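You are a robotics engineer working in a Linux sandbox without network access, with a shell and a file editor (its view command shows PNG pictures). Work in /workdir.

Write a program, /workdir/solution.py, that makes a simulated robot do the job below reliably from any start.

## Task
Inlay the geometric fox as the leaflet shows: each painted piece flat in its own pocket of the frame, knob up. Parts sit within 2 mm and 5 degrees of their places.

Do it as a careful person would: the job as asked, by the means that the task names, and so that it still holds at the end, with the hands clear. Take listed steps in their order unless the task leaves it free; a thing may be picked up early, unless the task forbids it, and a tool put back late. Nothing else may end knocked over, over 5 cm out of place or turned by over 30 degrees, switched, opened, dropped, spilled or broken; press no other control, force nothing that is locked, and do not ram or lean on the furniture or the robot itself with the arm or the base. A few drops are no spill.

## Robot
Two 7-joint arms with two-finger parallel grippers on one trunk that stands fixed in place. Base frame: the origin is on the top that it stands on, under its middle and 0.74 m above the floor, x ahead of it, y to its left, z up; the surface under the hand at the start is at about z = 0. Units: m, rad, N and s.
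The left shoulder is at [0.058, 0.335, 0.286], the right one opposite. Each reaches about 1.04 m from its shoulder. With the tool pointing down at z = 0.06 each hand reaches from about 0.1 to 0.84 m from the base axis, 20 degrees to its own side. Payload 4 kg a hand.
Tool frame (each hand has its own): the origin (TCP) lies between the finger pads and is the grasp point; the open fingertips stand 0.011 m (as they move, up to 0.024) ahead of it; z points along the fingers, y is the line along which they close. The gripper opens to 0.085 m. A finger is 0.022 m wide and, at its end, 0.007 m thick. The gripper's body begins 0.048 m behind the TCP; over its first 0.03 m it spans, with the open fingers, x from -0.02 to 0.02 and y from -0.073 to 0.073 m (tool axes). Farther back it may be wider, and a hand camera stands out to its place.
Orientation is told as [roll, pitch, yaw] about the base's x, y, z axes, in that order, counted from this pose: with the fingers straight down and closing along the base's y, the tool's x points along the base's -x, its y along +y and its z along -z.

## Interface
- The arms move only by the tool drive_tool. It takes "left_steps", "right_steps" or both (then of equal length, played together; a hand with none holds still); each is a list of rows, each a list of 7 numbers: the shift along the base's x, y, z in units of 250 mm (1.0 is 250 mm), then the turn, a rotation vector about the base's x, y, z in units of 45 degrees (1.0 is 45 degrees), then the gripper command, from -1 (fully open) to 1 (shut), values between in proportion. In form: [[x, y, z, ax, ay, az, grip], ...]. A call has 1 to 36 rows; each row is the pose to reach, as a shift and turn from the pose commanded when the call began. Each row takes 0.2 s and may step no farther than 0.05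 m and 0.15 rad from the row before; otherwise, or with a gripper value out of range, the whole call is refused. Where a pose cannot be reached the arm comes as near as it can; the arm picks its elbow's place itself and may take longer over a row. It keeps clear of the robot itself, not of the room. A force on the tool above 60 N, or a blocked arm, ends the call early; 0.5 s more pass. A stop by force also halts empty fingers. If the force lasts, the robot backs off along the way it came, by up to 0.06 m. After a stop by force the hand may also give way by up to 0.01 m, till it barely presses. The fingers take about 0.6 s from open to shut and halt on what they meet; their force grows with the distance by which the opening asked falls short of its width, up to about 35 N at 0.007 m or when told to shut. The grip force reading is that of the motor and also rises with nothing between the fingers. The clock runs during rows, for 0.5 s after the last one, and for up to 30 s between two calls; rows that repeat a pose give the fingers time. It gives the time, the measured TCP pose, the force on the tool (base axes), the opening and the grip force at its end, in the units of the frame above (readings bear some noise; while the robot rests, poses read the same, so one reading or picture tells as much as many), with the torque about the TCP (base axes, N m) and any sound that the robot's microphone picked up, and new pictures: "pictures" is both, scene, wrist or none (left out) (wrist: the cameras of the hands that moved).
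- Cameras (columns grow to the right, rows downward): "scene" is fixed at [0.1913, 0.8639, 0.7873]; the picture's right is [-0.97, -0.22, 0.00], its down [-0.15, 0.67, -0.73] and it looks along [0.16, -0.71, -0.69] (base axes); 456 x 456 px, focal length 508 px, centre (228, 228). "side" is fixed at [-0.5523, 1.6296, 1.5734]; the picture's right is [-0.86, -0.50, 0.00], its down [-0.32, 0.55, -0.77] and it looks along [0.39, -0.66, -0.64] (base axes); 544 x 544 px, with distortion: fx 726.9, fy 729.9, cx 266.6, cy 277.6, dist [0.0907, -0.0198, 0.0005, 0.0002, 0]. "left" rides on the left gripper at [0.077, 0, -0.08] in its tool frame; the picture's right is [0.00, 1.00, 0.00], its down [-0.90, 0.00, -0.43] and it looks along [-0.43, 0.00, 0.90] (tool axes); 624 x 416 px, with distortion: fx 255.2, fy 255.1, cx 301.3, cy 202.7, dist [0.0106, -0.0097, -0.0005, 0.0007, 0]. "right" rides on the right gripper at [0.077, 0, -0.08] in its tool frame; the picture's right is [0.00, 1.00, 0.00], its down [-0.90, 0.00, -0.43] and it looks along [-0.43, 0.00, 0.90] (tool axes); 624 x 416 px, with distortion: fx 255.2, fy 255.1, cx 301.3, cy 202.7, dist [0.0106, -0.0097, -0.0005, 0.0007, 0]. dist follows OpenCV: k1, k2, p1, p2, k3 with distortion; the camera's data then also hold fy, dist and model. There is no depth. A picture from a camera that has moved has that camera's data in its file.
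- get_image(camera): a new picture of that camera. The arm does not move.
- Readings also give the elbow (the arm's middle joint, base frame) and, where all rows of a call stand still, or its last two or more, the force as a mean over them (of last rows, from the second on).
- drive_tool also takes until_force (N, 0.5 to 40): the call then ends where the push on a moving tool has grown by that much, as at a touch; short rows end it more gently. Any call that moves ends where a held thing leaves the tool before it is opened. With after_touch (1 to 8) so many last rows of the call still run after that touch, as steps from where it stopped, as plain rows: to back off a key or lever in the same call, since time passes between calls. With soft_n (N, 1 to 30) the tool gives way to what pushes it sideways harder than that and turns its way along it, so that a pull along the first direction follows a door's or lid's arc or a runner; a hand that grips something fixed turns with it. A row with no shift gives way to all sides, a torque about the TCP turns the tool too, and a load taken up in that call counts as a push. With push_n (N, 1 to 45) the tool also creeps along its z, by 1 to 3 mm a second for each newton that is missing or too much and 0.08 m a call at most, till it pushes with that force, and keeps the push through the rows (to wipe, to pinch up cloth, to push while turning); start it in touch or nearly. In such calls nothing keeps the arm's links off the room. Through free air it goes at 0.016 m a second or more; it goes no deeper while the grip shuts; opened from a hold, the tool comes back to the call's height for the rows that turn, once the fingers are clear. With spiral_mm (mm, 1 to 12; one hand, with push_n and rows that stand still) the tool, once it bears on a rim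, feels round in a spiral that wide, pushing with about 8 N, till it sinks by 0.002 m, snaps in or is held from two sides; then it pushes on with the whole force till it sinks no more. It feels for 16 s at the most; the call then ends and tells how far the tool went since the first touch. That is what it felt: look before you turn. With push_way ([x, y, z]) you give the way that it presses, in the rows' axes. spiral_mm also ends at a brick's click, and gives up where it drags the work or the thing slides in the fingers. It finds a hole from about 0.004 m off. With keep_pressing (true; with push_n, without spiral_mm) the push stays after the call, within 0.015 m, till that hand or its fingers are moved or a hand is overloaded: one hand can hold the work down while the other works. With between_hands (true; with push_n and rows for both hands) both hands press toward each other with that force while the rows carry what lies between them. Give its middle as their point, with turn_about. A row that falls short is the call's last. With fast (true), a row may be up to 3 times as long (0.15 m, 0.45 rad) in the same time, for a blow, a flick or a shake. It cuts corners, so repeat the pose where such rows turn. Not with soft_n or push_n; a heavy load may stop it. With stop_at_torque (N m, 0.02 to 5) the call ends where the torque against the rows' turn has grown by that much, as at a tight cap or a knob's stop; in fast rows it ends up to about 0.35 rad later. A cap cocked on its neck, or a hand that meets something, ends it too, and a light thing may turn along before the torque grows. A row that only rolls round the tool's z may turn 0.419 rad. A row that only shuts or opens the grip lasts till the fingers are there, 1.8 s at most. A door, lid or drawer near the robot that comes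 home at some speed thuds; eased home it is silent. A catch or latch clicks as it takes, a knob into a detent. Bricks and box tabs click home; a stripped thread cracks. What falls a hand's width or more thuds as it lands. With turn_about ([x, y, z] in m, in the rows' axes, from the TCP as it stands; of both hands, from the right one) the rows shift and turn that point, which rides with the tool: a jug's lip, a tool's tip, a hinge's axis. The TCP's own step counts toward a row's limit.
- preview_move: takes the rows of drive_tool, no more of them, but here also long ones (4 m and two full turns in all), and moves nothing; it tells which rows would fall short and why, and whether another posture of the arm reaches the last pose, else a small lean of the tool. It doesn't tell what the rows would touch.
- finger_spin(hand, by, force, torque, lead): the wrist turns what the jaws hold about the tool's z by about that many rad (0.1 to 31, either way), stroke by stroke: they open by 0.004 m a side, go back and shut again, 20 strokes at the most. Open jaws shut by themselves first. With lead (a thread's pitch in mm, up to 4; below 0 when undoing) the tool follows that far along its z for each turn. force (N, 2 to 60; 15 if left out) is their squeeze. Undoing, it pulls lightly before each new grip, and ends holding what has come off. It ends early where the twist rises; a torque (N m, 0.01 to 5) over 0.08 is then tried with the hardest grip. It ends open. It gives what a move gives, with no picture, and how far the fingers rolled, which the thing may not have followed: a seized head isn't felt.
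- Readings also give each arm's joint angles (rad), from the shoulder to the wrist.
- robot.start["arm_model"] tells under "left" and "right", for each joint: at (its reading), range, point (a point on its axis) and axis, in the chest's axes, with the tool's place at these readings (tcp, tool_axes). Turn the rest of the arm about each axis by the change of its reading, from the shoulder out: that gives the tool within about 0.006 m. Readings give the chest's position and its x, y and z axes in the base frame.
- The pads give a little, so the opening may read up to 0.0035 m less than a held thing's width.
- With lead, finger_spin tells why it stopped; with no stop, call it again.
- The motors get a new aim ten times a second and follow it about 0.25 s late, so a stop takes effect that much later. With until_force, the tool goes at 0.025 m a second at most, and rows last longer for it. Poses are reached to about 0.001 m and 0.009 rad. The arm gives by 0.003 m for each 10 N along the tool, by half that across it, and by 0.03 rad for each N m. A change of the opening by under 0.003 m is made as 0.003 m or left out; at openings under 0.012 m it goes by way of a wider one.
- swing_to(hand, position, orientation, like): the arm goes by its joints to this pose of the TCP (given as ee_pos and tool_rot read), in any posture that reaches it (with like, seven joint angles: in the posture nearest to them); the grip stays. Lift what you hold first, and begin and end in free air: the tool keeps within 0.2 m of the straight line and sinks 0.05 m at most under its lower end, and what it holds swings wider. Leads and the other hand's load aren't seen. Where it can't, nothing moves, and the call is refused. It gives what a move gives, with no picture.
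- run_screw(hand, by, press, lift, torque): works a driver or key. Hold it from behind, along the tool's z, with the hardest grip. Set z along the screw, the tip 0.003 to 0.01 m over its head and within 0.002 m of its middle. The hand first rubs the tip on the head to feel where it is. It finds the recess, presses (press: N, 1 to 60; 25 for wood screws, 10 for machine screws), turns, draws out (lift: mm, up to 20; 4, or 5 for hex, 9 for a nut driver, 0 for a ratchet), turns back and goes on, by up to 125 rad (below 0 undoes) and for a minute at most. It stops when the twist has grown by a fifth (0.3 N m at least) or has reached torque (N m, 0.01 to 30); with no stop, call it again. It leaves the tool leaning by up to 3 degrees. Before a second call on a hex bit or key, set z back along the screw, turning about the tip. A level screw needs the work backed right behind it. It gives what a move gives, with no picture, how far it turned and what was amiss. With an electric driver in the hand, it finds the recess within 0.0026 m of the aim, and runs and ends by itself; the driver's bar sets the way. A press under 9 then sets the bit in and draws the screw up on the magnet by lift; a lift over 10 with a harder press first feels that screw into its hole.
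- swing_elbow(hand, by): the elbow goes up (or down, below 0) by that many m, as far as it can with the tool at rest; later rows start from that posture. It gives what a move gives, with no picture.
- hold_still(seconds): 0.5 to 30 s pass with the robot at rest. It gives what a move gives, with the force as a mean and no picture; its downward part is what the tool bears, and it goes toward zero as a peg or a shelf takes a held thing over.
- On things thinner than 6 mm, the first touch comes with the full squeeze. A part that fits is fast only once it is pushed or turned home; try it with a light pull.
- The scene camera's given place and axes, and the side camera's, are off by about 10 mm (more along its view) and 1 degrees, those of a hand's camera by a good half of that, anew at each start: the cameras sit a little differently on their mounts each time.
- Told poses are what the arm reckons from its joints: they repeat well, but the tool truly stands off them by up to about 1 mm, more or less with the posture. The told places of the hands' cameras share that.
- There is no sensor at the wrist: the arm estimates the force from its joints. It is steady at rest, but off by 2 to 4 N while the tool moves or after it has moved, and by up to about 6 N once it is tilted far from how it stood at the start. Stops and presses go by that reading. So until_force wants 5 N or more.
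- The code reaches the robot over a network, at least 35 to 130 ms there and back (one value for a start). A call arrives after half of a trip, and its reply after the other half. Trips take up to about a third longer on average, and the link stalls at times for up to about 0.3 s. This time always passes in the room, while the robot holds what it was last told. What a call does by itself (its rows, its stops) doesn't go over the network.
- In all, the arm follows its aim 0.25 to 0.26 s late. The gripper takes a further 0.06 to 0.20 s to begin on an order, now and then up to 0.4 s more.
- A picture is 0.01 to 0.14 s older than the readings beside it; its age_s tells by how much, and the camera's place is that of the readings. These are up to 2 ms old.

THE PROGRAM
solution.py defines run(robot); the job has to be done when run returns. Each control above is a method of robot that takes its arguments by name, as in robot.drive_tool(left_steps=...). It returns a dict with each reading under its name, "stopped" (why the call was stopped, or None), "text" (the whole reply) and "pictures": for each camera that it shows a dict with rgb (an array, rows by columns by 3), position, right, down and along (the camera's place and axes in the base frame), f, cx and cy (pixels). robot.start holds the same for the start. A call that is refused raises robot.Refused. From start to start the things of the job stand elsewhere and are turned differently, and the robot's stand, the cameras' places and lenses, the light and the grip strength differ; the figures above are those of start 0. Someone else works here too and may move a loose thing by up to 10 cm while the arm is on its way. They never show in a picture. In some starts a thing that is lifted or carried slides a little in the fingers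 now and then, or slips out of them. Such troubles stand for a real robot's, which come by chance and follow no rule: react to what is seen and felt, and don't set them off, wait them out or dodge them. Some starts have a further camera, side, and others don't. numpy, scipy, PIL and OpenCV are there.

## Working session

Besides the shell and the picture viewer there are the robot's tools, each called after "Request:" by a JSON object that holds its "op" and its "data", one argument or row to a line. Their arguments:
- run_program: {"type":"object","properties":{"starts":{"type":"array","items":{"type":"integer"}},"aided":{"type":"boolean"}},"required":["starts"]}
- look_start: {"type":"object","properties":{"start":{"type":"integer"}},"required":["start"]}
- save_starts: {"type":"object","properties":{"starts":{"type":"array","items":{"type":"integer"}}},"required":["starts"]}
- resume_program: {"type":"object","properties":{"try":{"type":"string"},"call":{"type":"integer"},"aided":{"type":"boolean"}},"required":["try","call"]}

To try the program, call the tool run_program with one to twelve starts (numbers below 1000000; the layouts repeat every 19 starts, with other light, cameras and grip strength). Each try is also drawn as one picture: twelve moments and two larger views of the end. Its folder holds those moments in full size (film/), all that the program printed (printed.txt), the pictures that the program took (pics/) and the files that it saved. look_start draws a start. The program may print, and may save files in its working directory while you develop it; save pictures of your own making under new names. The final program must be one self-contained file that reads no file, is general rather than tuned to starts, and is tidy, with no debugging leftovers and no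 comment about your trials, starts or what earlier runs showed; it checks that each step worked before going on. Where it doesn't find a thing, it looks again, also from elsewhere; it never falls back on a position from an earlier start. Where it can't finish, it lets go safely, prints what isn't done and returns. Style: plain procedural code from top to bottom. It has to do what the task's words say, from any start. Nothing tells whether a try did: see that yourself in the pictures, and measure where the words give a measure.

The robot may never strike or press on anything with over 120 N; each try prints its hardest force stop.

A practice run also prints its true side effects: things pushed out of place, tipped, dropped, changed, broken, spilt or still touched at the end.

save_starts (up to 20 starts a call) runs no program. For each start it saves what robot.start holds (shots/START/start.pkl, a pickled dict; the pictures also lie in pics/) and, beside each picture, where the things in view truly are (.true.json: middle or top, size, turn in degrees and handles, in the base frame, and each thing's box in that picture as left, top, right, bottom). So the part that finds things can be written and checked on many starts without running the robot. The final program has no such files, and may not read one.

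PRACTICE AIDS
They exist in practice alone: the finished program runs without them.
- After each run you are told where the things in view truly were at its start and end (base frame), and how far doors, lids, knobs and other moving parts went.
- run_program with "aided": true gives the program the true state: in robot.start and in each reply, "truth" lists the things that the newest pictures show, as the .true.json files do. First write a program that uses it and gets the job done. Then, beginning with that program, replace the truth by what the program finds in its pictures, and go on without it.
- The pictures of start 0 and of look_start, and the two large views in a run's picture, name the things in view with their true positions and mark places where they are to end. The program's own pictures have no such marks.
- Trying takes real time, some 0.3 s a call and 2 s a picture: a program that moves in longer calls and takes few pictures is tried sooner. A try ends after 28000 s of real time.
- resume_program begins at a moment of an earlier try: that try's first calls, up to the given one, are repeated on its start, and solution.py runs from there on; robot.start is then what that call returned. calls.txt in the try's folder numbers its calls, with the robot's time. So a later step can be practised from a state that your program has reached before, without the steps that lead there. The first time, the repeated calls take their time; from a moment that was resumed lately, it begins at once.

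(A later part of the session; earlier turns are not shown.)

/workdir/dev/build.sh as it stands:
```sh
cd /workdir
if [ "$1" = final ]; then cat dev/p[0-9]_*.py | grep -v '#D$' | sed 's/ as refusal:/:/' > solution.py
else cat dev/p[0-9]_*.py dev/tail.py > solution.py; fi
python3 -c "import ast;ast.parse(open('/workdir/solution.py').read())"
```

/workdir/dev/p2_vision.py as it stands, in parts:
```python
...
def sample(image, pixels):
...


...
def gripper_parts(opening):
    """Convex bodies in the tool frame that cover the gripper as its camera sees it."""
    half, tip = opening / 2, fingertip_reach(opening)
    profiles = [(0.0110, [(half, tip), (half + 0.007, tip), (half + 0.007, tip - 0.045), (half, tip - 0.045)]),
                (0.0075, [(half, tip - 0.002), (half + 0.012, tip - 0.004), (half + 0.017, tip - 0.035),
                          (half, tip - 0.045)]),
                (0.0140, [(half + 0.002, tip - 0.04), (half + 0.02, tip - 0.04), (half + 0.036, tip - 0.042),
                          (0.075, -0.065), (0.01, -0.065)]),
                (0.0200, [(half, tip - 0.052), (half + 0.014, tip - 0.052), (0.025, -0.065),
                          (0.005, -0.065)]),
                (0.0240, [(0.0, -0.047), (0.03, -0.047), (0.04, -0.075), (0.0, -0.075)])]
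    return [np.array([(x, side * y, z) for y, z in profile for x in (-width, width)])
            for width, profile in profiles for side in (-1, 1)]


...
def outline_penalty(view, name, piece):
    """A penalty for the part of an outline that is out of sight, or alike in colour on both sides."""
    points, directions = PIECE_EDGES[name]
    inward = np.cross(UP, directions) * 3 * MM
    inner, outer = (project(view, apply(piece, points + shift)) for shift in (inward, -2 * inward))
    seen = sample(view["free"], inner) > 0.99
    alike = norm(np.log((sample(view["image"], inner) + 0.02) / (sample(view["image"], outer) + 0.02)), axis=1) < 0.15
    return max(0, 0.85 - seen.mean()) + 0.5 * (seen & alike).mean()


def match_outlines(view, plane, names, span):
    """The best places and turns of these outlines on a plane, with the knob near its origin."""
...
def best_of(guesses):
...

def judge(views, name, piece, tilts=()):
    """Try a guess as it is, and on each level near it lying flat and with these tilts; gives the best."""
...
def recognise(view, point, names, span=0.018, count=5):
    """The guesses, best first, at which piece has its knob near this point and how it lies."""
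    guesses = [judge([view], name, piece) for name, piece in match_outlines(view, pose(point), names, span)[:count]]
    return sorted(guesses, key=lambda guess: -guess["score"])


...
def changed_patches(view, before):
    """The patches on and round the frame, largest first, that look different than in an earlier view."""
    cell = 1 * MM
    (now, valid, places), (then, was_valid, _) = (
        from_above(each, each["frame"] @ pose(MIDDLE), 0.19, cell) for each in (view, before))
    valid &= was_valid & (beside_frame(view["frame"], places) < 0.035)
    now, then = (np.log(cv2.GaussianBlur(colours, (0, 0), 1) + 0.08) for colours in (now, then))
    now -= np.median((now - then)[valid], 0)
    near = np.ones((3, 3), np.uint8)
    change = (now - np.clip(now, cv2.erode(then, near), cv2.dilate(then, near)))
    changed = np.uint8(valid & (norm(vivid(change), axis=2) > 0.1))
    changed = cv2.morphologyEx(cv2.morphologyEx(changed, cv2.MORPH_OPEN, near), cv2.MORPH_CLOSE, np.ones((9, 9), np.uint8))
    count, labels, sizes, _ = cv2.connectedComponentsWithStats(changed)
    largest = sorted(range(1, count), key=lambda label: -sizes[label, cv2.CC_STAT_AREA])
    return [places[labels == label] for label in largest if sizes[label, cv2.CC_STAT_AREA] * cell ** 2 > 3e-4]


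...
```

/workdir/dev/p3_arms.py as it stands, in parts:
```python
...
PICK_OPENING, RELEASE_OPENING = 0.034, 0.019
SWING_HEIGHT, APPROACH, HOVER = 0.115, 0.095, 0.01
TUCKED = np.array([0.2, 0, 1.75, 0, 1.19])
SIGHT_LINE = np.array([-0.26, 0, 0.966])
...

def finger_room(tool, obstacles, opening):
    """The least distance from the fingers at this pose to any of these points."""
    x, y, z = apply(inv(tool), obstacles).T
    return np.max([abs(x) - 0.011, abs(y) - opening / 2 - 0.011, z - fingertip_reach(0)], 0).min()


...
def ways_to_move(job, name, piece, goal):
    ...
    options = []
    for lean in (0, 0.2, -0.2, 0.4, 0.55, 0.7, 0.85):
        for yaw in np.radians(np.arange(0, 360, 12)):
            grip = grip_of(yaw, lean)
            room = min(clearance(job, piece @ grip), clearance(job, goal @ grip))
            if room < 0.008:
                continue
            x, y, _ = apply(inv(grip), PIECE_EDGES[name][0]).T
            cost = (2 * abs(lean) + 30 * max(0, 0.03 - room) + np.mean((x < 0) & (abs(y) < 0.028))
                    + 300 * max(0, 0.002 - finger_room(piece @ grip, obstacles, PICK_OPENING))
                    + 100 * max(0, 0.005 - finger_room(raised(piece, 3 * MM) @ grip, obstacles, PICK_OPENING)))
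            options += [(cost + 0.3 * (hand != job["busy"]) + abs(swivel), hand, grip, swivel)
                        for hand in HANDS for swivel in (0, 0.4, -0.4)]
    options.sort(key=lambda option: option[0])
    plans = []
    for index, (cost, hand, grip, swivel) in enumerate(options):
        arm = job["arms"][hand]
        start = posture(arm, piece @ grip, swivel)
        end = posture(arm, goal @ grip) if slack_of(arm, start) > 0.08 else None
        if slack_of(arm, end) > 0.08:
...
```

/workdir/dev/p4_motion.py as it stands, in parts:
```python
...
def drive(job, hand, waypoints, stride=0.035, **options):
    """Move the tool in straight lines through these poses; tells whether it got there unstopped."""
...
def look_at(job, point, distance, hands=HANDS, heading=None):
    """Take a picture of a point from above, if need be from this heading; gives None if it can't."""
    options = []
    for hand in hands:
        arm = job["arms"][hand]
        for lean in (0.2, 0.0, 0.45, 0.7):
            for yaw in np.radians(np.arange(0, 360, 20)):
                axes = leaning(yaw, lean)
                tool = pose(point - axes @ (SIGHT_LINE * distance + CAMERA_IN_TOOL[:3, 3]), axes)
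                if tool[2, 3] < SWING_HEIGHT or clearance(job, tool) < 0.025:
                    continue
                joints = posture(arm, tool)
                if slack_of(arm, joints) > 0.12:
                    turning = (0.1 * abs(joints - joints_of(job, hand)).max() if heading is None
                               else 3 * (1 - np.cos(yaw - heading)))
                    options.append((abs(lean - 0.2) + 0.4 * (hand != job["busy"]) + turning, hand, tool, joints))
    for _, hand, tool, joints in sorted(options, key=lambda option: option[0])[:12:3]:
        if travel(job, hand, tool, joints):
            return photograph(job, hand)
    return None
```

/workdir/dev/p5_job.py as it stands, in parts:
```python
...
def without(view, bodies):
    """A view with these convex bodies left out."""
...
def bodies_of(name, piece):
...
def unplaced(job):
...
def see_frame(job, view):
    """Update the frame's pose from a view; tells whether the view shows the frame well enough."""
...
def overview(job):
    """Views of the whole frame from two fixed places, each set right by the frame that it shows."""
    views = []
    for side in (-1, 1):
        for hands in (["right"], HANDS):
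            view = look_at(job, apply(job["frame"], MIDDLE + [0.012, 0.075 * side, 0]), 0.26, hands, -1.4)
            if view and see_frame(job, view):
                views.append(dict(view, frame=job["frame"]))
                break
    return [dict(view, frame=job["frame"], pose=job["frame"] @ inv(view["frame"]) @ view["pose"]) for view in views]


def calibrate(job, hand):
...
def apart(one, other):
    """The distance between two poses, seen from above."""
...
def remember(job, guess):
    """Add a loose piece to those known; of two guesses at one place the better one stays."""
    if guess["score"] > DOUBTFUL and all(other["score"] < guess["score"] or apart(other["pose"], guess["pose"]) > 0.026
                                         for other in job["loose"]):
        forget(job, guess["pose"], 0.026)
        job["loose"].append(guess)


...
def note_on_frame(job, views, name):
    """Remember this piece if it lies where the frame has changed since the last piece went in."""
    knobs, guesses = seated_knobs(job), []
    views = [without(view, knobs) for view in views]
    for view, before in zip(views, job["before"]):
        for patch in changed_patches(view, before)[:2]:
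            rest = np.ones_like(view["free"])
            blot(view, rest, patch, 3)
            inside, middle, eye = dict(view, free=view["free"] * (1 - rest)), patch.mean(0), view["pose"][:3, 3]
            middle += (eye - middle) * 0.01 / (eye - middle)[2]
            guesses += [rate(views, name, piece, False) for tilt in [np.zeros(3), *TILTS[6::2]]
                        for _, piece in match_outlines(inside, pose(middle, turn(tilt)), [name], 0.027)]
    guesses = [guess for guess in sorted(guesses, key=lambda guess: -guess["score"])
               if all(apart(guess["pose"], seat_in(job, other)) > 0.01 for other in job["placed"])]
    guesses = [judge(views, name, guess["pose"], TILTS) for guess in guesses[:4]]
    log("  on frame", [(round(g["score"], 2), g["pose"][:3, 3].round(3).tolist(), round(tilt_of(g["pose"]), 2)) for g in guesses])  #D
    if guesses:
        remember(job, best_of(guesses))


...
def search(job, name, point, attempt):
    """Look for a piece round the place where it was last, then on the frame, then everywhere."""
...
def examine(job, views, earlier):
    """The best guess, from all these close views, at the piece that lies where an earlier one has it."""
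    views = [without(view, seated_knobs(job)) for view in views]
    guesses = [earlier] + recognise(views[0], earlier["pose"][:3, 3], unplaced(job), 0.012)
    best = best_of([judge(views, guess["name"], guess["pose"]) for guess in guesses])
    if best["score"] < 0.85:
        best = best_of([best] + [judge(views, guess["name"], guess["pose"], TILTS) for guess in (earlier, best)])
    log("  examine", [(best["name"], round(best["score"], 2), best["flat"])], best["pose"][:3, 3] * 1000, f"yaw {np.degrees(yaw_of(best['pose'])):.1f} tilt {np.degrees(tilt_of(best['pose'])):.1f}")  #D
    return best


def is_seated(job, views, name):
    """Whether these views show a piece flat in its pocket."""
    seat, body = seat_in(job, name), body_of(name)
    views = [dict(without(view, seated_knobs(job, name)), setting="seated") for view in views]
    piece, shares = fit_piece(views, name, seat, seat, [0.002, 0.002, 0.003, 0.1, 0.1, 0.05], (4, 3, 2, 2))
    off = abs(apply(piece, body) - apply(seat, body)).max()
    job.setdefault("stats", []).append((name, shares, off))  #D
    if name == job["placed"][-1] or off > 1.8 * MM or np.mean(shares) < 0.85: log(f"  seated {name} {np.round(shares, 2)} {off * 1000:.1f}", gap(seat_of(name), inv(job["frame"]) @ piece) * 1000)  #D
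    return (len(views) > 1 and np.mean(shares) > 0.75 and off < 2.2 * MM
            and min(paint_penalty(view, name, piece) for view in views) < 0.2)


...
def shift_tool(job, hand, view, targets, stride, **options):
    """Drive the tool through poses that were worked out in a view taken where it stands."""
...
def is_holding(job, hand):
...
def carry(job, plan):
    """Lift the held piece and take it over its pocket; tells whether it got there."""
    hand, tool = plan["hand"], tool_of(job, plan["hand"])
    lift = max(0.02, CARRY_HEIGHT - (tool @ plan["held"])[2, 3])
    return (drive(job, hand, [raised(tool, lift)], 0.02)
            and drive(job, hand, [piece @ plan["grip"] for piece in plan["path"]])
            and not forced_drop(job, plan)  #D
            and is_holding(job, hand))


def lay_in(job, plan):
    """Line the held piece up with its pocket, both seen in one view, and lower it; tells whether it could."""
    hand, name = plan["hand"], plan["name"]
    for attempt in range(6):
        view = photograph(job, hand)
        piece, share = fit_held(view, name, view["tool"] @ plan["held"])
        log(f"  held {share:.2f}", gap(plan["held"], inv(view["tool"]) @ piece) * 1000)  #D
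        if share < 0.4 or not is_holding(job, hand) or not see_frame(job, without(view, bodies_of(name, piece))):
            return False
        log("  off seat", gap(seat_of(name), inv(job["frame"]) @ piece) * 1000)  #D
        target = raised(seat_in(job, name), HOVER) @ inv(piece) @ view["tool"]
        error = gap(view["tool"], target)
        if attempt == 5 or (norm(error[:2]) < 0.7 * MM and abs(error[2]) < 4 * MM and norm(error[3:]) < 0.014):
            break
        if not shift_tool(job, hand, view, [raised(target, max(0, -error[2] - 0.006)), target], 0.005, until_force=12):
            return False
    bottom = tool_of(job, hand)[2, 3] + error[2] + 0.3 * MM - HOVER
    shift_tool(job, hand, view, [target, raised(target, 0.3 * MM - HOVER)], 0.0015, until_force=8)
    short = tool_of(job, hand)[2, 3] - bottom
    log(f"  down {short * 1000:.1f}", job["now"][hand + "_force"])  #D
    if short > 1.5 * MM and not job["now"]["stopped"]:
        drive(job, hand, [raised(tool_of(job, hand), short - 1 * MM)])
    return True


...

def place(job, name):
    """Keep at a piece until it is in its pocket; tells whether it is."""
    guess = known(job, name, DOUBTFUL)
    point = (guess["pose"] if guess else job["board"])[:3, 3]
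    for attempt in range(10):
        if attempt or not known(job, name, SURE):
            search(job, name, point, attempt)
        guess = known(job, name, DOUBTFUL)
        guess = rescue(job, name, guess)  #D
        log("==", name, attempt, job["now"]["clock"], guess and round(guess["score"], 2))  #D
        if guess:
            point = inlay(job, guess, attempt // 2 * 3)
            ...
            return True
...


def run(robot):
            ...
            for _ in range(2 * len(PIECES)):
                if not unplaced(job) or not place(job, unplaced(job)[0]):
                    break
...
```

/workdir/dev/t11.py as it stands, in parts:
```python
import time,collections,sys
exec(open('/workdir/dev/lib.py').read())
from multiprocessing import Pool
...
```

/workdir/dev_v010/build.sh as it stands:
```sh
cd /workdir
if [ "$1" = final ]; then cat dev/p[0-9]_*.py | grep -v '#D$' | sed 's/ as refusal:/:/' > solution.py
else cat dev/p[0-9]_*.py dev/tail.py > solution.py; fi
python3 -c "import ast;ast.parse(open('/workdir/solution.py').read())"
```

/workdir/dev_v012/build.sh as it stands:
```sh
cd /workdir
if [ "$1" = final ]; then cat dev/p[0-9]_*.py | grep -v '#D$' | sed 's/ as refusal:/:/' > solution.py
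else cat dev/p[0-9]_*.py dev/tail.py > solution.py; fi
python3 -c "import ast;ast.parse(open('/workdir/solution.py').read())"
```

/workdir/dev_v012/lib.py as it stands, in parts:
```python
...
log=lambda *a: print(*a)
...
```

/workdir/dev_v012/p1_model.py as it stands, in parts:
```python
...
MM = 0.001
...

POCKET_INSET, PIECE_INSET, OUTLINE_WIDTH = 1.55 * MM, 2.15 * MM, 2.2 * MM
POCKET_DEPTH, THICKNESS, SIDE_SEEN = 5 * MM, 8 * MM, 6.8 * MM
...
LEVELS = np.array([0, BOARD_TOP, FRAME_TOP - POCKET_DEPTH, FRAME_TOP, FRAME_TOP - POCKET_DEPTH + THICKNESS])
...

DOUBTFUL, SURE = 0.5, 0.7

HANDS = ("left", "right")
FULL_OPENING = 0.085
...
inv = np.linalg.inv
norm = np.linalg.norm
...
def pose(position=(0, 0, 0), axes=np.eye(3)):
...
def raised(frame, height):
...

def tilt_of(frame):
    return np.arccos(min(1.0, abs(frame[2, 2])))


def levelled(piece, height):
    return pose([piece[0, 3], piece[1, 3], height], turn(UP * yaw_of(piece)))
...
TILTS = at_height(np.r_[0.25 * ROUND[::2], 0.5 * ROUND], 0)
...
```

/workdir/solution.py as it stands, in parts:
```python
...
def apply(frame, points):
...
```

```bash
cd /workdir && python3 - <<'E'
def edit(p,pairs):
    s=open(p).read()
    for a,b in pairs:
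        assert s.count(a)==1,(p,a,s.count(a))
        s=s.replace(a,b)
    open(p,'w').write(s)
tilt='''def tilt_of(frame):
    return np.arccos(min(1.0, abs(frame[2, 2])))


'''
edit('dev/p1_model.py',[(tilt,''),
('POCKET_INSET, PIECE_INSET, OUTLINE_WIDTH =','# Sizes of the frame, the pieces and the board; LEVELS are the heights on which a piece can rest.\nPOCKET_INSET, PIECE_INSET, OUTLINE_WIDTH ='),
('DOUBTFUL, SURE = 0.5, 0.7','# Scores of a guess at a piece: worth a closer look, and good enough to end a search.\nDOUBTFUL, SURE = 0.5, 0.7'),
('''    profiles = [(0.0110, [(half, tip), (half + 0.007, tip), (half + 0.007, tip - 0.045), (half, tip - 0.045)]),
''','''    profiles = [(0.0110, [(half, tip), (half + 0.007, tip), (half + 0.007, tip - 0.045),
                          (half, tip - 0.045)]),
''') if 'profiles = [' in open('dev/p1_model.py').read() else ('HANDS = (','HANDS = (')])
open('dev/tail.py','a').write('\n\n'+tilt)
open('dev/lib.py','a').write('\n'+tilt)
pairs=[('''    alike = norm(np.log((sample(view["image"], inner) + 0.02) / (sample(view["image"], outer) + 0.02)), axis=1) < 0.15
''','''    ratio = (sample(view["image"], inner) + 0.02) / (sample(view["image"], outer) + 0.02)
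    alike = norm(np.log(ratio), axis=1) < 0.15
'''),
('''    guesses = [judge([view], name, piece) for name, piece in match_outlines(view, pose(point), names, span)[:count]]
    return sorted(guesses, key=lambda guess: -guess["score"])
''','''    matches = match_outlines(view, pose(point), names, span)[:count]
    return sorted((judge([view], name, piece) for name, piece in matches), key=lambda guess: -guess["score"])
'''),
('''    changed = cv2.morphologyEx(cv2.morphologyEx(changed, cv2.MORPH_OPEN, near), cv2.MORPH_CLOSE, np.ones((9, 9), np.uint8))
''','''    changed = cv2.morphologyEx(changed, cv2.MORPH_OPEN, near)
    changed = cv2.morphologyEx(changed, cv2.MORPH_CLOSE, np.ones((9, 9), np.uint8))
'''),
('change = (now - np.clip(now, cv2.erode(then, near), cv2.dilate(then, near)))','change = now - np.clip(now, cv2.erode(then, near), cv2.dilate(then, near))')]
if 'profiles = [' in open('dev/p2_vision.py').read():
    pairs.append(('''    profiles = [(0.0110, [(half, tip), (half + 0.007, tip), (half + 0.007, tip - 0.045), (half, tip - 0.045)]),
''','''    profiles = [(0.0110, [(half, tip), (half + 0.007, tip), (half + 0.007, tip - 0.045),
                          (half, tip - 0.045)]),
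'''))
edit('dev/p2_vision.py',pairs)
edit('dev/p3_arms.py',[
('''            cost = (2 * abs(lean) + 30 * max(0, 0.03 - room) + np.mean((x < 0) & (abs(y) < 0.028))
                    + 300 * max(0, 0.002 - finger_room(piece @ grip, obstacles, PICK_OPENING))
                    + 100 * max(0, 0.005 - finger_room(raised(piece, 3 * MM) @ grip, obstacles, PICK_OPENING)))
''','''            hidden = np.mean((x < 0) & (abs(y) < 0.028))
            cost = (2 * abs(lean) + 30 * max(0, 0.03 - room) + hidden
                    + 300 * max(0, 0.002 - finger_room(piece @ grip, obstacles))
                    + 100 * max(0, 0.005 - finger_room(raised(piece, 3 * MM) @ grip, obstacles)))
'''),
('''def finger_room(tool, obstacles, opening):
    """The least distance from the fingers at''','''def finger_room(tool, obstacles):
    """The least distance from the open fingers at'''),
('abs(y) - opening / 2 - 0.011','abs(y) - PICK_OPENING / 2 - 0.011'),
('TUCKED = np.array','# Joints 2 to 6 of a drawn-in arm, and the line in the tool frame along which its camera is aimed.\nTUCKED = np.array')])
edit('dev/p4_motion.py',[
('''                    options.append((abs(lean - 0.2) + 0.4 * (hand != job["busy"]) + turning, hand, tool, joints))
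''','''                    cost = abs(lean - 0.2) + 0.4 * (hand != job["busy"]) + turning
                    options.append((cost, hand, tool, joints))
''')])
edit('dev/p5_job.py',[
('''    return [dict(view, frame=job["frame"], pose=job["frame"] @ inv(view["frame"]) @ view["pose"]) for view in views]
''','''    return [dict(view, frame=job["frame"], pose=job["frame"] @ inv(view["frame"]) @ view["pose"])
            for view in views]
'''),
('''    if guess["score"] > DOUBTFUL and all(other["score"] < guess["score"] or apart(other["pose"], guess["pose"]) > 0.026
                                         for other in job["loose"]):
''','''    rivals = [other["score"] for other in job["loose"] if apart(other["pose"], guess["pose"]) <= 0.026]
    if guess["score"] > max([DOUBTFUL] + rivals):
'''),
('''            inside, middle, eye = dict(view, free=view["free"] * (1 - rest)), patch.mean(0), view["pose"][:3, 3]
''','''            inside = dict(view, free=view["free"] * (1 - rest))
            middle, eye = patch.mean(0), view["pose"][:3, 3]
'''),
('''        best = best_of([best] + [judge(views, guess["name"], guess["pose"], TILTS) for guess in (earlier, best)])
''','''        tilted = [judge(views, guess["name"], guess["pose"], TILTS) for guess in (earlier, best)]
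        best = best_of([best] + tilted)
'''),
('''        if share < 0.4 or not is_holding(job, hand) or not see_frame(job, without(view, bodies_of(name, piece))):
            return False
''','''        if share < 0.4 or not is_holding(job, hand):
            return False
        if not see_frame(job, without(view, bodies_of(name, piece))):
            return False
'''),
('''        if attempt == 5 or (norm(error[:2]) < 0.7 * MM and abs(error[2]) < 4 * MM and norm(error[3:]) < 0.014):
            break
        if not shift_tool(job, hand, view, [raised(target, max(0, -error[2] - 0.006)), target], 0.005, until_force=12):
''','''        lined_up = norm(error[:2]) < 0.7 * MM and abs(error[2]) < 4 * MM and norm(error[3:]) < 0.014
        if lined_up or attempt == 5:
            break
        over = raised(target, max(0, -error[2] - 0.006))
        if not shift_tool(job, hand, view, [over, target], 0.005, until_force=12):
'''),
('def place(job, name):','def put_in_place(job, name):'),
('not place(job, unplaced(job)[0])','not put_in_place(job, unplaced(job)[0])'),
('''    return (drive(job, hand, [raised(tool, lift)], 0.02)
''','''    return (drive(job, hand, [raised(tool, lift)], 0.02)
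'''),
])
E
sh dev/build.sh final && awk 'length>110{print FILENAME": "FNR": "length}' solution.py; sed -n '1,62p' solution.py; sed -n '/^def carry(/,$p' solution.py
```

```text
"""Inlay the geometric fox in the order of its leaflet.

The hand cameras are calibrated on the frame. Each piece is then recognised by its outline and
paint, taken by its knob, measured in the hand, lined up with its pocket in one picture, lowered
by touch and checked. Poses are 4 x 4 matrices in the base frame, in m.
"""
from itertools import islice

import cv2
import numpy as np
from scipy.spatial.transform import Rotation

# The fox as drawn on the frame, in mm: x to its right, y towards its ears. A capital letter is a
# point where ribs meet, the small letter is its mirror image.
MM = 0.001
CORNERS = {"N": (0, 6), "B": (20, 92), "T": (66, 64), "E": (68, 130), "C": (76, 22),
           "K": (44, 15.26), "S": (24, -28), "D": (0, -78), "H": (62, -54), "F": (40, -130),
           "M": (0, -130), "U": (112, -46), "V": (100, -108), "W": (96, 14)}
CORNERS.update({key.lower(): (-x, y) for key, (x, y) in CORNERS.items()})
OUTLINE = "MFVUWHKCTEBbetckhf"
PLATE = np.array([(-90, -146), (126, -146), (126, 146), (-90, 146)]) * MM
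MIDDLE = np.array([18, 0, 0]) * MM

# The pieces in the leaflet's order: corners counter-clockwise, knob, and paint as log(R/G), log(B/G).
PIECES = {
    "left ear": ("tbe", (-49.8, 93.8), (0.41, -0.47)),
    "right ear": ("BTE", (49.8, 93.8), (0.42, -0.51)),
    "left eye": ("Nbt", (-33.0, 61.1), (0.48, -0.72)),
    "right eye": ("NTB", (33.0, 61.1), (0.59, -0.87)),
    "forehead": ("NBb", (0.0, 72.0), (0.31, -1.05)),
    "left cheek": ("Ntc", (-56.5, 34.3), (0.07, -0.15)),
    "right cheek": ("NCT", (56.5, 34.3), (0.07, -0.15)),
    "left shoulder": ("Nkhs", (-31.0, -6.0), (0.90, -0.47)),
    "right shoulder": ("NSHK", (31.0, -6.0), (0.56, -0.50)),
    "chest": ("NsDS", (0.0, -30.0), (0.30, -0.14)),
    "left leg": ("shfMD", (-26.0, -84.0), (0.40, -0.80)),
    "right leg": ("SDMFH", (26.0, -84.0), (0.44, -0.81)),
    "tail tip": ("HUW", (91.3, -32.5), (0.05, -0.09)),
    "tail": ("HFVU", (78.0, -89.0), (0.58, -0.56)),
}
# The eye pieces have one shape: the black eye, and the plain spot that mirrors it, from the knob.
EYE_MARKS = {"left eye": ((2.2, -15.9), (13.1, -9.5)), "right eye": ((-2.2, -15.9), (-13.1, -9.5))}

# Sizes of the frame, the pieces and the board; LEVELS are the heights on which a piece can rest.
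POCKET_INSET, PIECE_INSET, OUTLINE_WIDTH = 1.55 * MM, 2.15 * MM, 2.2 * MM
POCKET_DEPTH, THICKNESS, SIDE_SEEN = 5 * MM, 8 * MM, 6.8 * MM
KNOB_RADIUS, KNOB_HEIGHT = 5.7 * MM, 15.8 * MM
BOARD_TOP, FRAME_TOP = 8 * MM, 27 * MM
LEVELS = np.array([0, BOARD_TOP, FRAME_TOP - POCKET_DEPTH, FRAME_TOP, FRAME_TOP - POCKET_DEPTH + THICKNESS])
BOARD_HALF = np.array([0.395, 0.16])

# Scores of a guess at a piece: worth a closer look, and good enough to end a search.
DOUBTFUL, SURE = 0.5, 0.7

HANDS = ("left", "right")
FULL_OPENING = 0.085
TOOL_DOWN = np.diag([-1.0, 1.0, -1.0])
CAMERA_IN_TOOL = np.array([[0, -0.9026, -0.4305, 0.077], [1, 0, 0, 0],
                           [0, -0.4305, 0.9026, -0.08], [0, 0, 0, 1]])
UP = np.array([0.0, 0.0, 1.0])
inv = np.linalg.inv
norm = np.linalg.norm
def carry(job, plan):
    """Lift the held piece and take it over its pocket; tells whether it got there."""
    hand, tool = plan["hand"], tool_of(job, plan["hand"])
    lift = max(0.02, CARRY_HEIGHT - (tool @ plan["held"])[2, 3])
    return (drive(job, hand, [raised(tool, lift)], 0.02)
            and drive(job, hand, [piece @ plan["grip"] for piece in plan["path"]])
            and is_holding(job, hand))


def lay_in(job, plan):
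    """Line the held piece up with its pocket, both seen in one view, and lower it; tells whether it could."""
    hand, name = plan["hand"], plan["name"]
    for attempt in range(6):
        view = photograph(job, hand)
        piece, share = fit_held(view, name, view["tool"] @ plan["held"])
        if share < 0.4 or not is_holding(job, hand):
            return False
        if not see_frame(job, without(view, bodies_of(name, piece))):
            return False
        target = raised(seat_in(job, name), HOVER) @ inv(piece) @ view["tool"]
        error = gap(view["tool"], target)
        lined_up = norm(error[:2]) < 0.7 * MM and abs(error[2]) < 4 * MM and norm(error[3:]) < 0.014
        if lined_up or attempt == 5:
            break
        over = raised(target, max(0, -error[2] - 0.006))
        if not shift_tool(job, hand, view, [over, target], 0.005, until_force=12):
            return False
    bottom = tool_of(job, hand)[2, 3] + error[2] + 0.3 * MM - HOVER
    shift_tool(job, hand, view, [target, raised(target, 0.3 * MM - HOVER)], 0.0015, until_force=8)
    short = tool_of(job, hand)[2, 3] - bottom
    if short > 1.5 * MM and not job["now"]["stopped"]:
        drive(job, hand, [raised(tool_of(job, hand), short - 1 * MM)])
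    return True


def check(job, name):
    """Count a piece as placed if it lies flat in its pocket, and make sure that the others still do."""
    job["placed"].append(name)
    views = overview(job)
    unseated = [other for other in job["placed"] if not is_seated(job, views, other)]
    if not unseated:
        job["before"] = views
    for other in [name] if name in unseated else unseated:
        job["placed"].remove(other)
        if views:
            remember(job, judge(views, other, raised(seat_in(job, other), 3 * MM), TILTS))


def inlay(job, guess, skip):
    """One go at taking a loose piece to its pocket; gives the place where the piece was last."""
    name, point = guess["name"], guess["pose"][:3, 3]
    plan = approach(job, guess, skip)
    if plan is None:
        forget(job, guess["pose"], 0.02)
        return point
    hand, guess = plan["hand"], close_in(job, plan, guess)
    if guess is None or not grasp(job, plan, guess):
        let_go(job, hand, PICK_OPENING)
        return point
    if not (carry(job, plan) and lay_in(job, plan)):
        set_down(job, hand)
    piece = tool_of(job, hand) @ plan["held"]
    let_go(job, hand, RELEASE_OPENING)
    if apart(piece, seat_in(job, name)) < 0.01:
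        check(job, name)
    return piece[:3, 3]


def put_in_place(job, name):
    """Keep at a piece until it is in its pocket; tells whether it is."""
    guess = known(job, name, DOUBTFUL)
    point = (guess["pose"] if guess else job["board"])[:3, 3]
    for attempt in range(10):
        if attempt or not known(job, name, SURE):
            search(job, name, point, attempt)
        guess = known(job, name, DOUBTFUL)
        if guess:
            point = inlay(job, guess, attempt // 2 * 3)
        if name in job["placed"]:
            return True
    return False


def run(robot):
    job = {"robot": robot, "now": robot.start, "busy": "left", "openings": dict.fromkeys(HANDS, FULL_OPENING),
           "arms": {hand: arm_of(robot.start, hand) for hand in HANDS},
           "cameras": {hand: {"white": np.full(3, 200.0), "mount": np.eye(4), "calibrated": False}
                       for hand in HANDS},
           "board": pose([0.3, 0, FRAME_TOP]), "frame": None, "before": [], "loose": [], "placed": []}
    try:
        if calibrate(job, "right") and calibrate(job, "left"):
            survey(job, (0, 0))
            job["before"] = overview(job)
            for _ in range(2 * len(PIECES)):
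                if not unplaced(job) or not put_in_place(job, unplaced(job)[0]):
                    break
        else:
            print("The frame was not seen well enough.")
    except robot.Refused as error:
        print("The robot refused a move:", error)
        set_down(job, job["busy"])
        let_go(job, job["busy"], PICK_OPENING)
    park(job, job["busy"])
    print("Not in place: " + ", ".join(unplaced(job)) + "." if unplaced(job) else "The fox is inlaid.")
```

```bash
cd /workdir && grep -h '  seated' runs/01[123]_*/log.txt | python3 -c "
import sys,re,numpy as np
R=[]
for l in sys.stdin:
    m=re.match(r'\s+seated (.*?) \[(.*?)\] ([\d.]+)',l); s=[float(x) for x in m[2].split()]
    R.append((float(m[3]),round(np.mean(s),2),m[1],l[l.rindex('['):].strip()))
print(len(R))
for r in sorted(R)[-25:]: print(r)
print()
for r in sorted(R,key=lambda r:r[1])[:20]: print(r)
"
```

```text
271
(1.2, np.float64(0.92), 'tail tip', '[ 0.05  0.   -0.87  7.16 -9.38  0.55]')
(1.2, np.float64(0.94), 'right ear', '[ -0.3   -0.19  -0.74 -13.28   0.15   6.35]')
(1.2, np.float64(0.95), 'tail', '[ 0.12 -0.19 -0.15 28.61  0.51  7.76]')
(1.2, np.float64(0.96), 'forehead', '[-0.42 -0.39 -0.89 -7.45  8.6   7.58]')
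(1.2, np.float64(0.96), 'right shoulder', '[ 0.2  -0.89 -0.56 17.74 -5.5   4.95]')
(1.2, np.float64(0.96), 'tail', '[-0.09 -0.24 -0.25 22.42 -3.31 -2.33]')
(1.2, np.float64(0.97), 'tail', '[-0.02  0.52  0.26 21.36 -2.29  5.35]')
(1.3, np.float64(0.92), 'tail', '[ 0.04 -0.1  -0.39 31.17  6.16  6.48]')
(1.3, np.float64(0.92), 'tail tip', '[  0.31  -0.49  -0.63   9.13 -18.08   2.27]')
(1.3, np.float64(0.93), 'forehead', '[ -0.16   0.36  -0.8  -18.69  10.78  -1.77]')
(1.4, np.float64(0.92), 'tail tip', '[ -0.27  -0.66  -0.59   3.94 -27.83   2.36]')
(1.4, np.float64(0.96), 'tail', '[-0.64  0.26 -0.56 17.26 -6.01  5.28]')
(1.5, np.float64(0.94), 'tail', '[-0.18 -0.12 -0.44 25.11 -2.15  7.5 ]')
(1.5, np.float64(0.95), 'tail', '[-0.53 -0.05 -0.67 19.62 -2.78  7.37]')
(1.5, np.float64(0.96), 'tail', '[ 0.04  0.1  -0.7  22.16  1.9  10.94]')
(1.6, np.float64(0.92), 'tail tip', '[  0.18  -0.    -0.77   8.81 -24.84   2.3 ]')
(1.6, np.float64(0.92), 'tail tip', '[ -0.3   -0.24  -0.67   8.39 -30.86   7.69]')
(1.6, np.float64(0.96), 'tail', '[-0.12 -0.26 -0.57 24.95 -3.78  4.87]')
(1.7, np.float64(0.96), 'tail', '[-0.24 -0.04 -0.9  17.73 -4.78  8.22]')
(1.8, np.float64(0.86), 'right ear', '[  0.01   0.37  -1.26 -20.84  -5.71   6.61]')
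(1.8, np.float64(0.93), 'forehead', '[ -0.24   0.67  -1.29 -18.79  10.16  -1.59]')
(1.8, np.float64(0.94), 'forehead', '[ -0.29   0.66  -1.4  -15.75   7.77  -2.15]')
(1.8, np.float64(0.94), 'tail tip', '[  0.12  -0.17  -1.1    7.12 -22.17   4.61]')
(1.9, np.float64(0.95), 'forehead', '[-0.74  0.35 -1.67 -9.66 -1.44 -0.13]')
(8.3, np.float64(0.46), 'left ear', '[  -0.31    0.78   -3.51  -44.92 -207.88   20.68]')

(8.3, np.float64(0.46), 'left ear', '[  -0.31    0.78   -3.51  -44.92 -207.88   20.68]')
(0.9, np.float64(0.84), 'left ear', '[-0.12  0.24 -0.68  9.71  1.4  -7.89]')
(0.6, np.float64(0.84), 'left ear', '[-0.08  0.3  -0.5   5.86  4.42 -7.57]')
(0.6, np.float64(0.85), 'left ear', '[ 0.05 -0.09 -0.42  8.48  2.81 -0.59]')
(1.8, np.float64(0.86), 'right ear', '[  0.01   0.37  -1.26 -20.84  -5.71   6.61]')
(0.6, np.float64(0.89), 'left ear', '[ 0.2  -0.1  -0.45 -1.08  5.66  4.71]')
(0.6, np.float64(0.9), 'left ear', '[-0.06  0.18 -0.41  8.9   2.32 -7.25]')
(0.5, np.float64(0.9), 'left ear', '[ 0.19  0.38 -0.31  5.97 -1.19 -2.73]')
(1.0, np.float64(0.9), 'forehead', '[ -0.15  -0.08  -0.54  -5.13   5.06 -13.82]')
(0.9, np.float64(0.9), 'left ear', '[ 0.06  0.43 -0.54 12.5  -2.67 -5.6 ]')
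(0.6, np.float64(0.9), 'left ear', '[-0.07  0.22 -0.35  0.17  7.98  4.87]')
(1.1, np.float64(0.9), 'tail tip', '[ -0.13  -0.31  -0.38  11.16 -18.33  14.12]')
(0.5, np.float64(0.91), 'left ear', '[-0.12 -0.17 -0.34  8.74  4.37 -0.91]')
(0.5, np.float64(0.92), 'forehead', '[-0.    0.06 -0.37 -5.25  5.06  1.19]')
(1.3, np.float64(0.92), 'tail tip', '[  0.31  -0.49  -0.63   9.13 -18.08   2.27]')
(1.3, np.float64(0.92), 'tail', '[ 0.04 -0.1  -0.39 31.17  6.16  6.48]')
(0.5, np.float64(0.92), 'left ear', '[-0.06  0.05 -0.26  6.26  8.73 -4.18]')
(0.7, np.float64(0.92), 'right ear', '[ -0.1    0.03  -0.45 -11.71  -5.37   0.07]')
(1.2, np.float64(0.92), 'tail tip', '[ 0.05  0.   -0.87  7.16 -9.38  0.55]')
(1.6, np.float64(0.92), 'tail tip', '[  0.18  -0.    -0.77   8.81 -24.84   2.3 ]')
```

```bash
cd /workdir && python3 - <<'E'
p='dev/p5_job.py'; s=open(p).read()
for a,b in [('''    off = abs(apply(piece, body) - apply(seat, body)).max()
''','''    off = abs(apply(piece, body) - apply(seat, body)).max(0)
'''),
('np.mean(shares) > 0.75 and off < 2.2 * MM','np.mean(shares) > 0.75 and all(off < np.array([2, 2, 3]) * MM)'),
('or off > 1.8 * MM or','or off.max() > 1.8 * MM or'),('{off * 1000:.1f}','{off.max() * 1000:.1f}')]:
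    assert s.count(a)==1,a
    s=s.replace(a,b)
open(p,'w').write(s)
E
sh dev/build.sh final && sed -n '/^def is_seated/,/^# ---/p' solution.py && md5sum solution.py
```

```text
def is_seated(job, views, name):
    """Whether these views show a piece flat in its pocket."""
    seat, body = seat_in(job, name), body_of(name)
    views = [dict(without(view, seated_knobs(job, name)), setting="seated") for view in views]
    piece, shares = fit_piece(views, name, seat, seat, [0.002, 0.002, 0.003, 0.1, 0.1, 0.05], (4, 3, 2, 2))
    off = abs(apply(piece, body) - apply(seat, body)).max(0)
    return (len(views) > 1 and np.mean(shares) > 0.75 and all(off < np.array([2, 2, 3]) * MM)
            and min(paint_penalty(view, name, piece) for view in views) < 0.2)


# ---------------------------------------------------------------- taking a piece and laying it in
0fa0008900ab84f0f526520cbe119f31  solution.py
```

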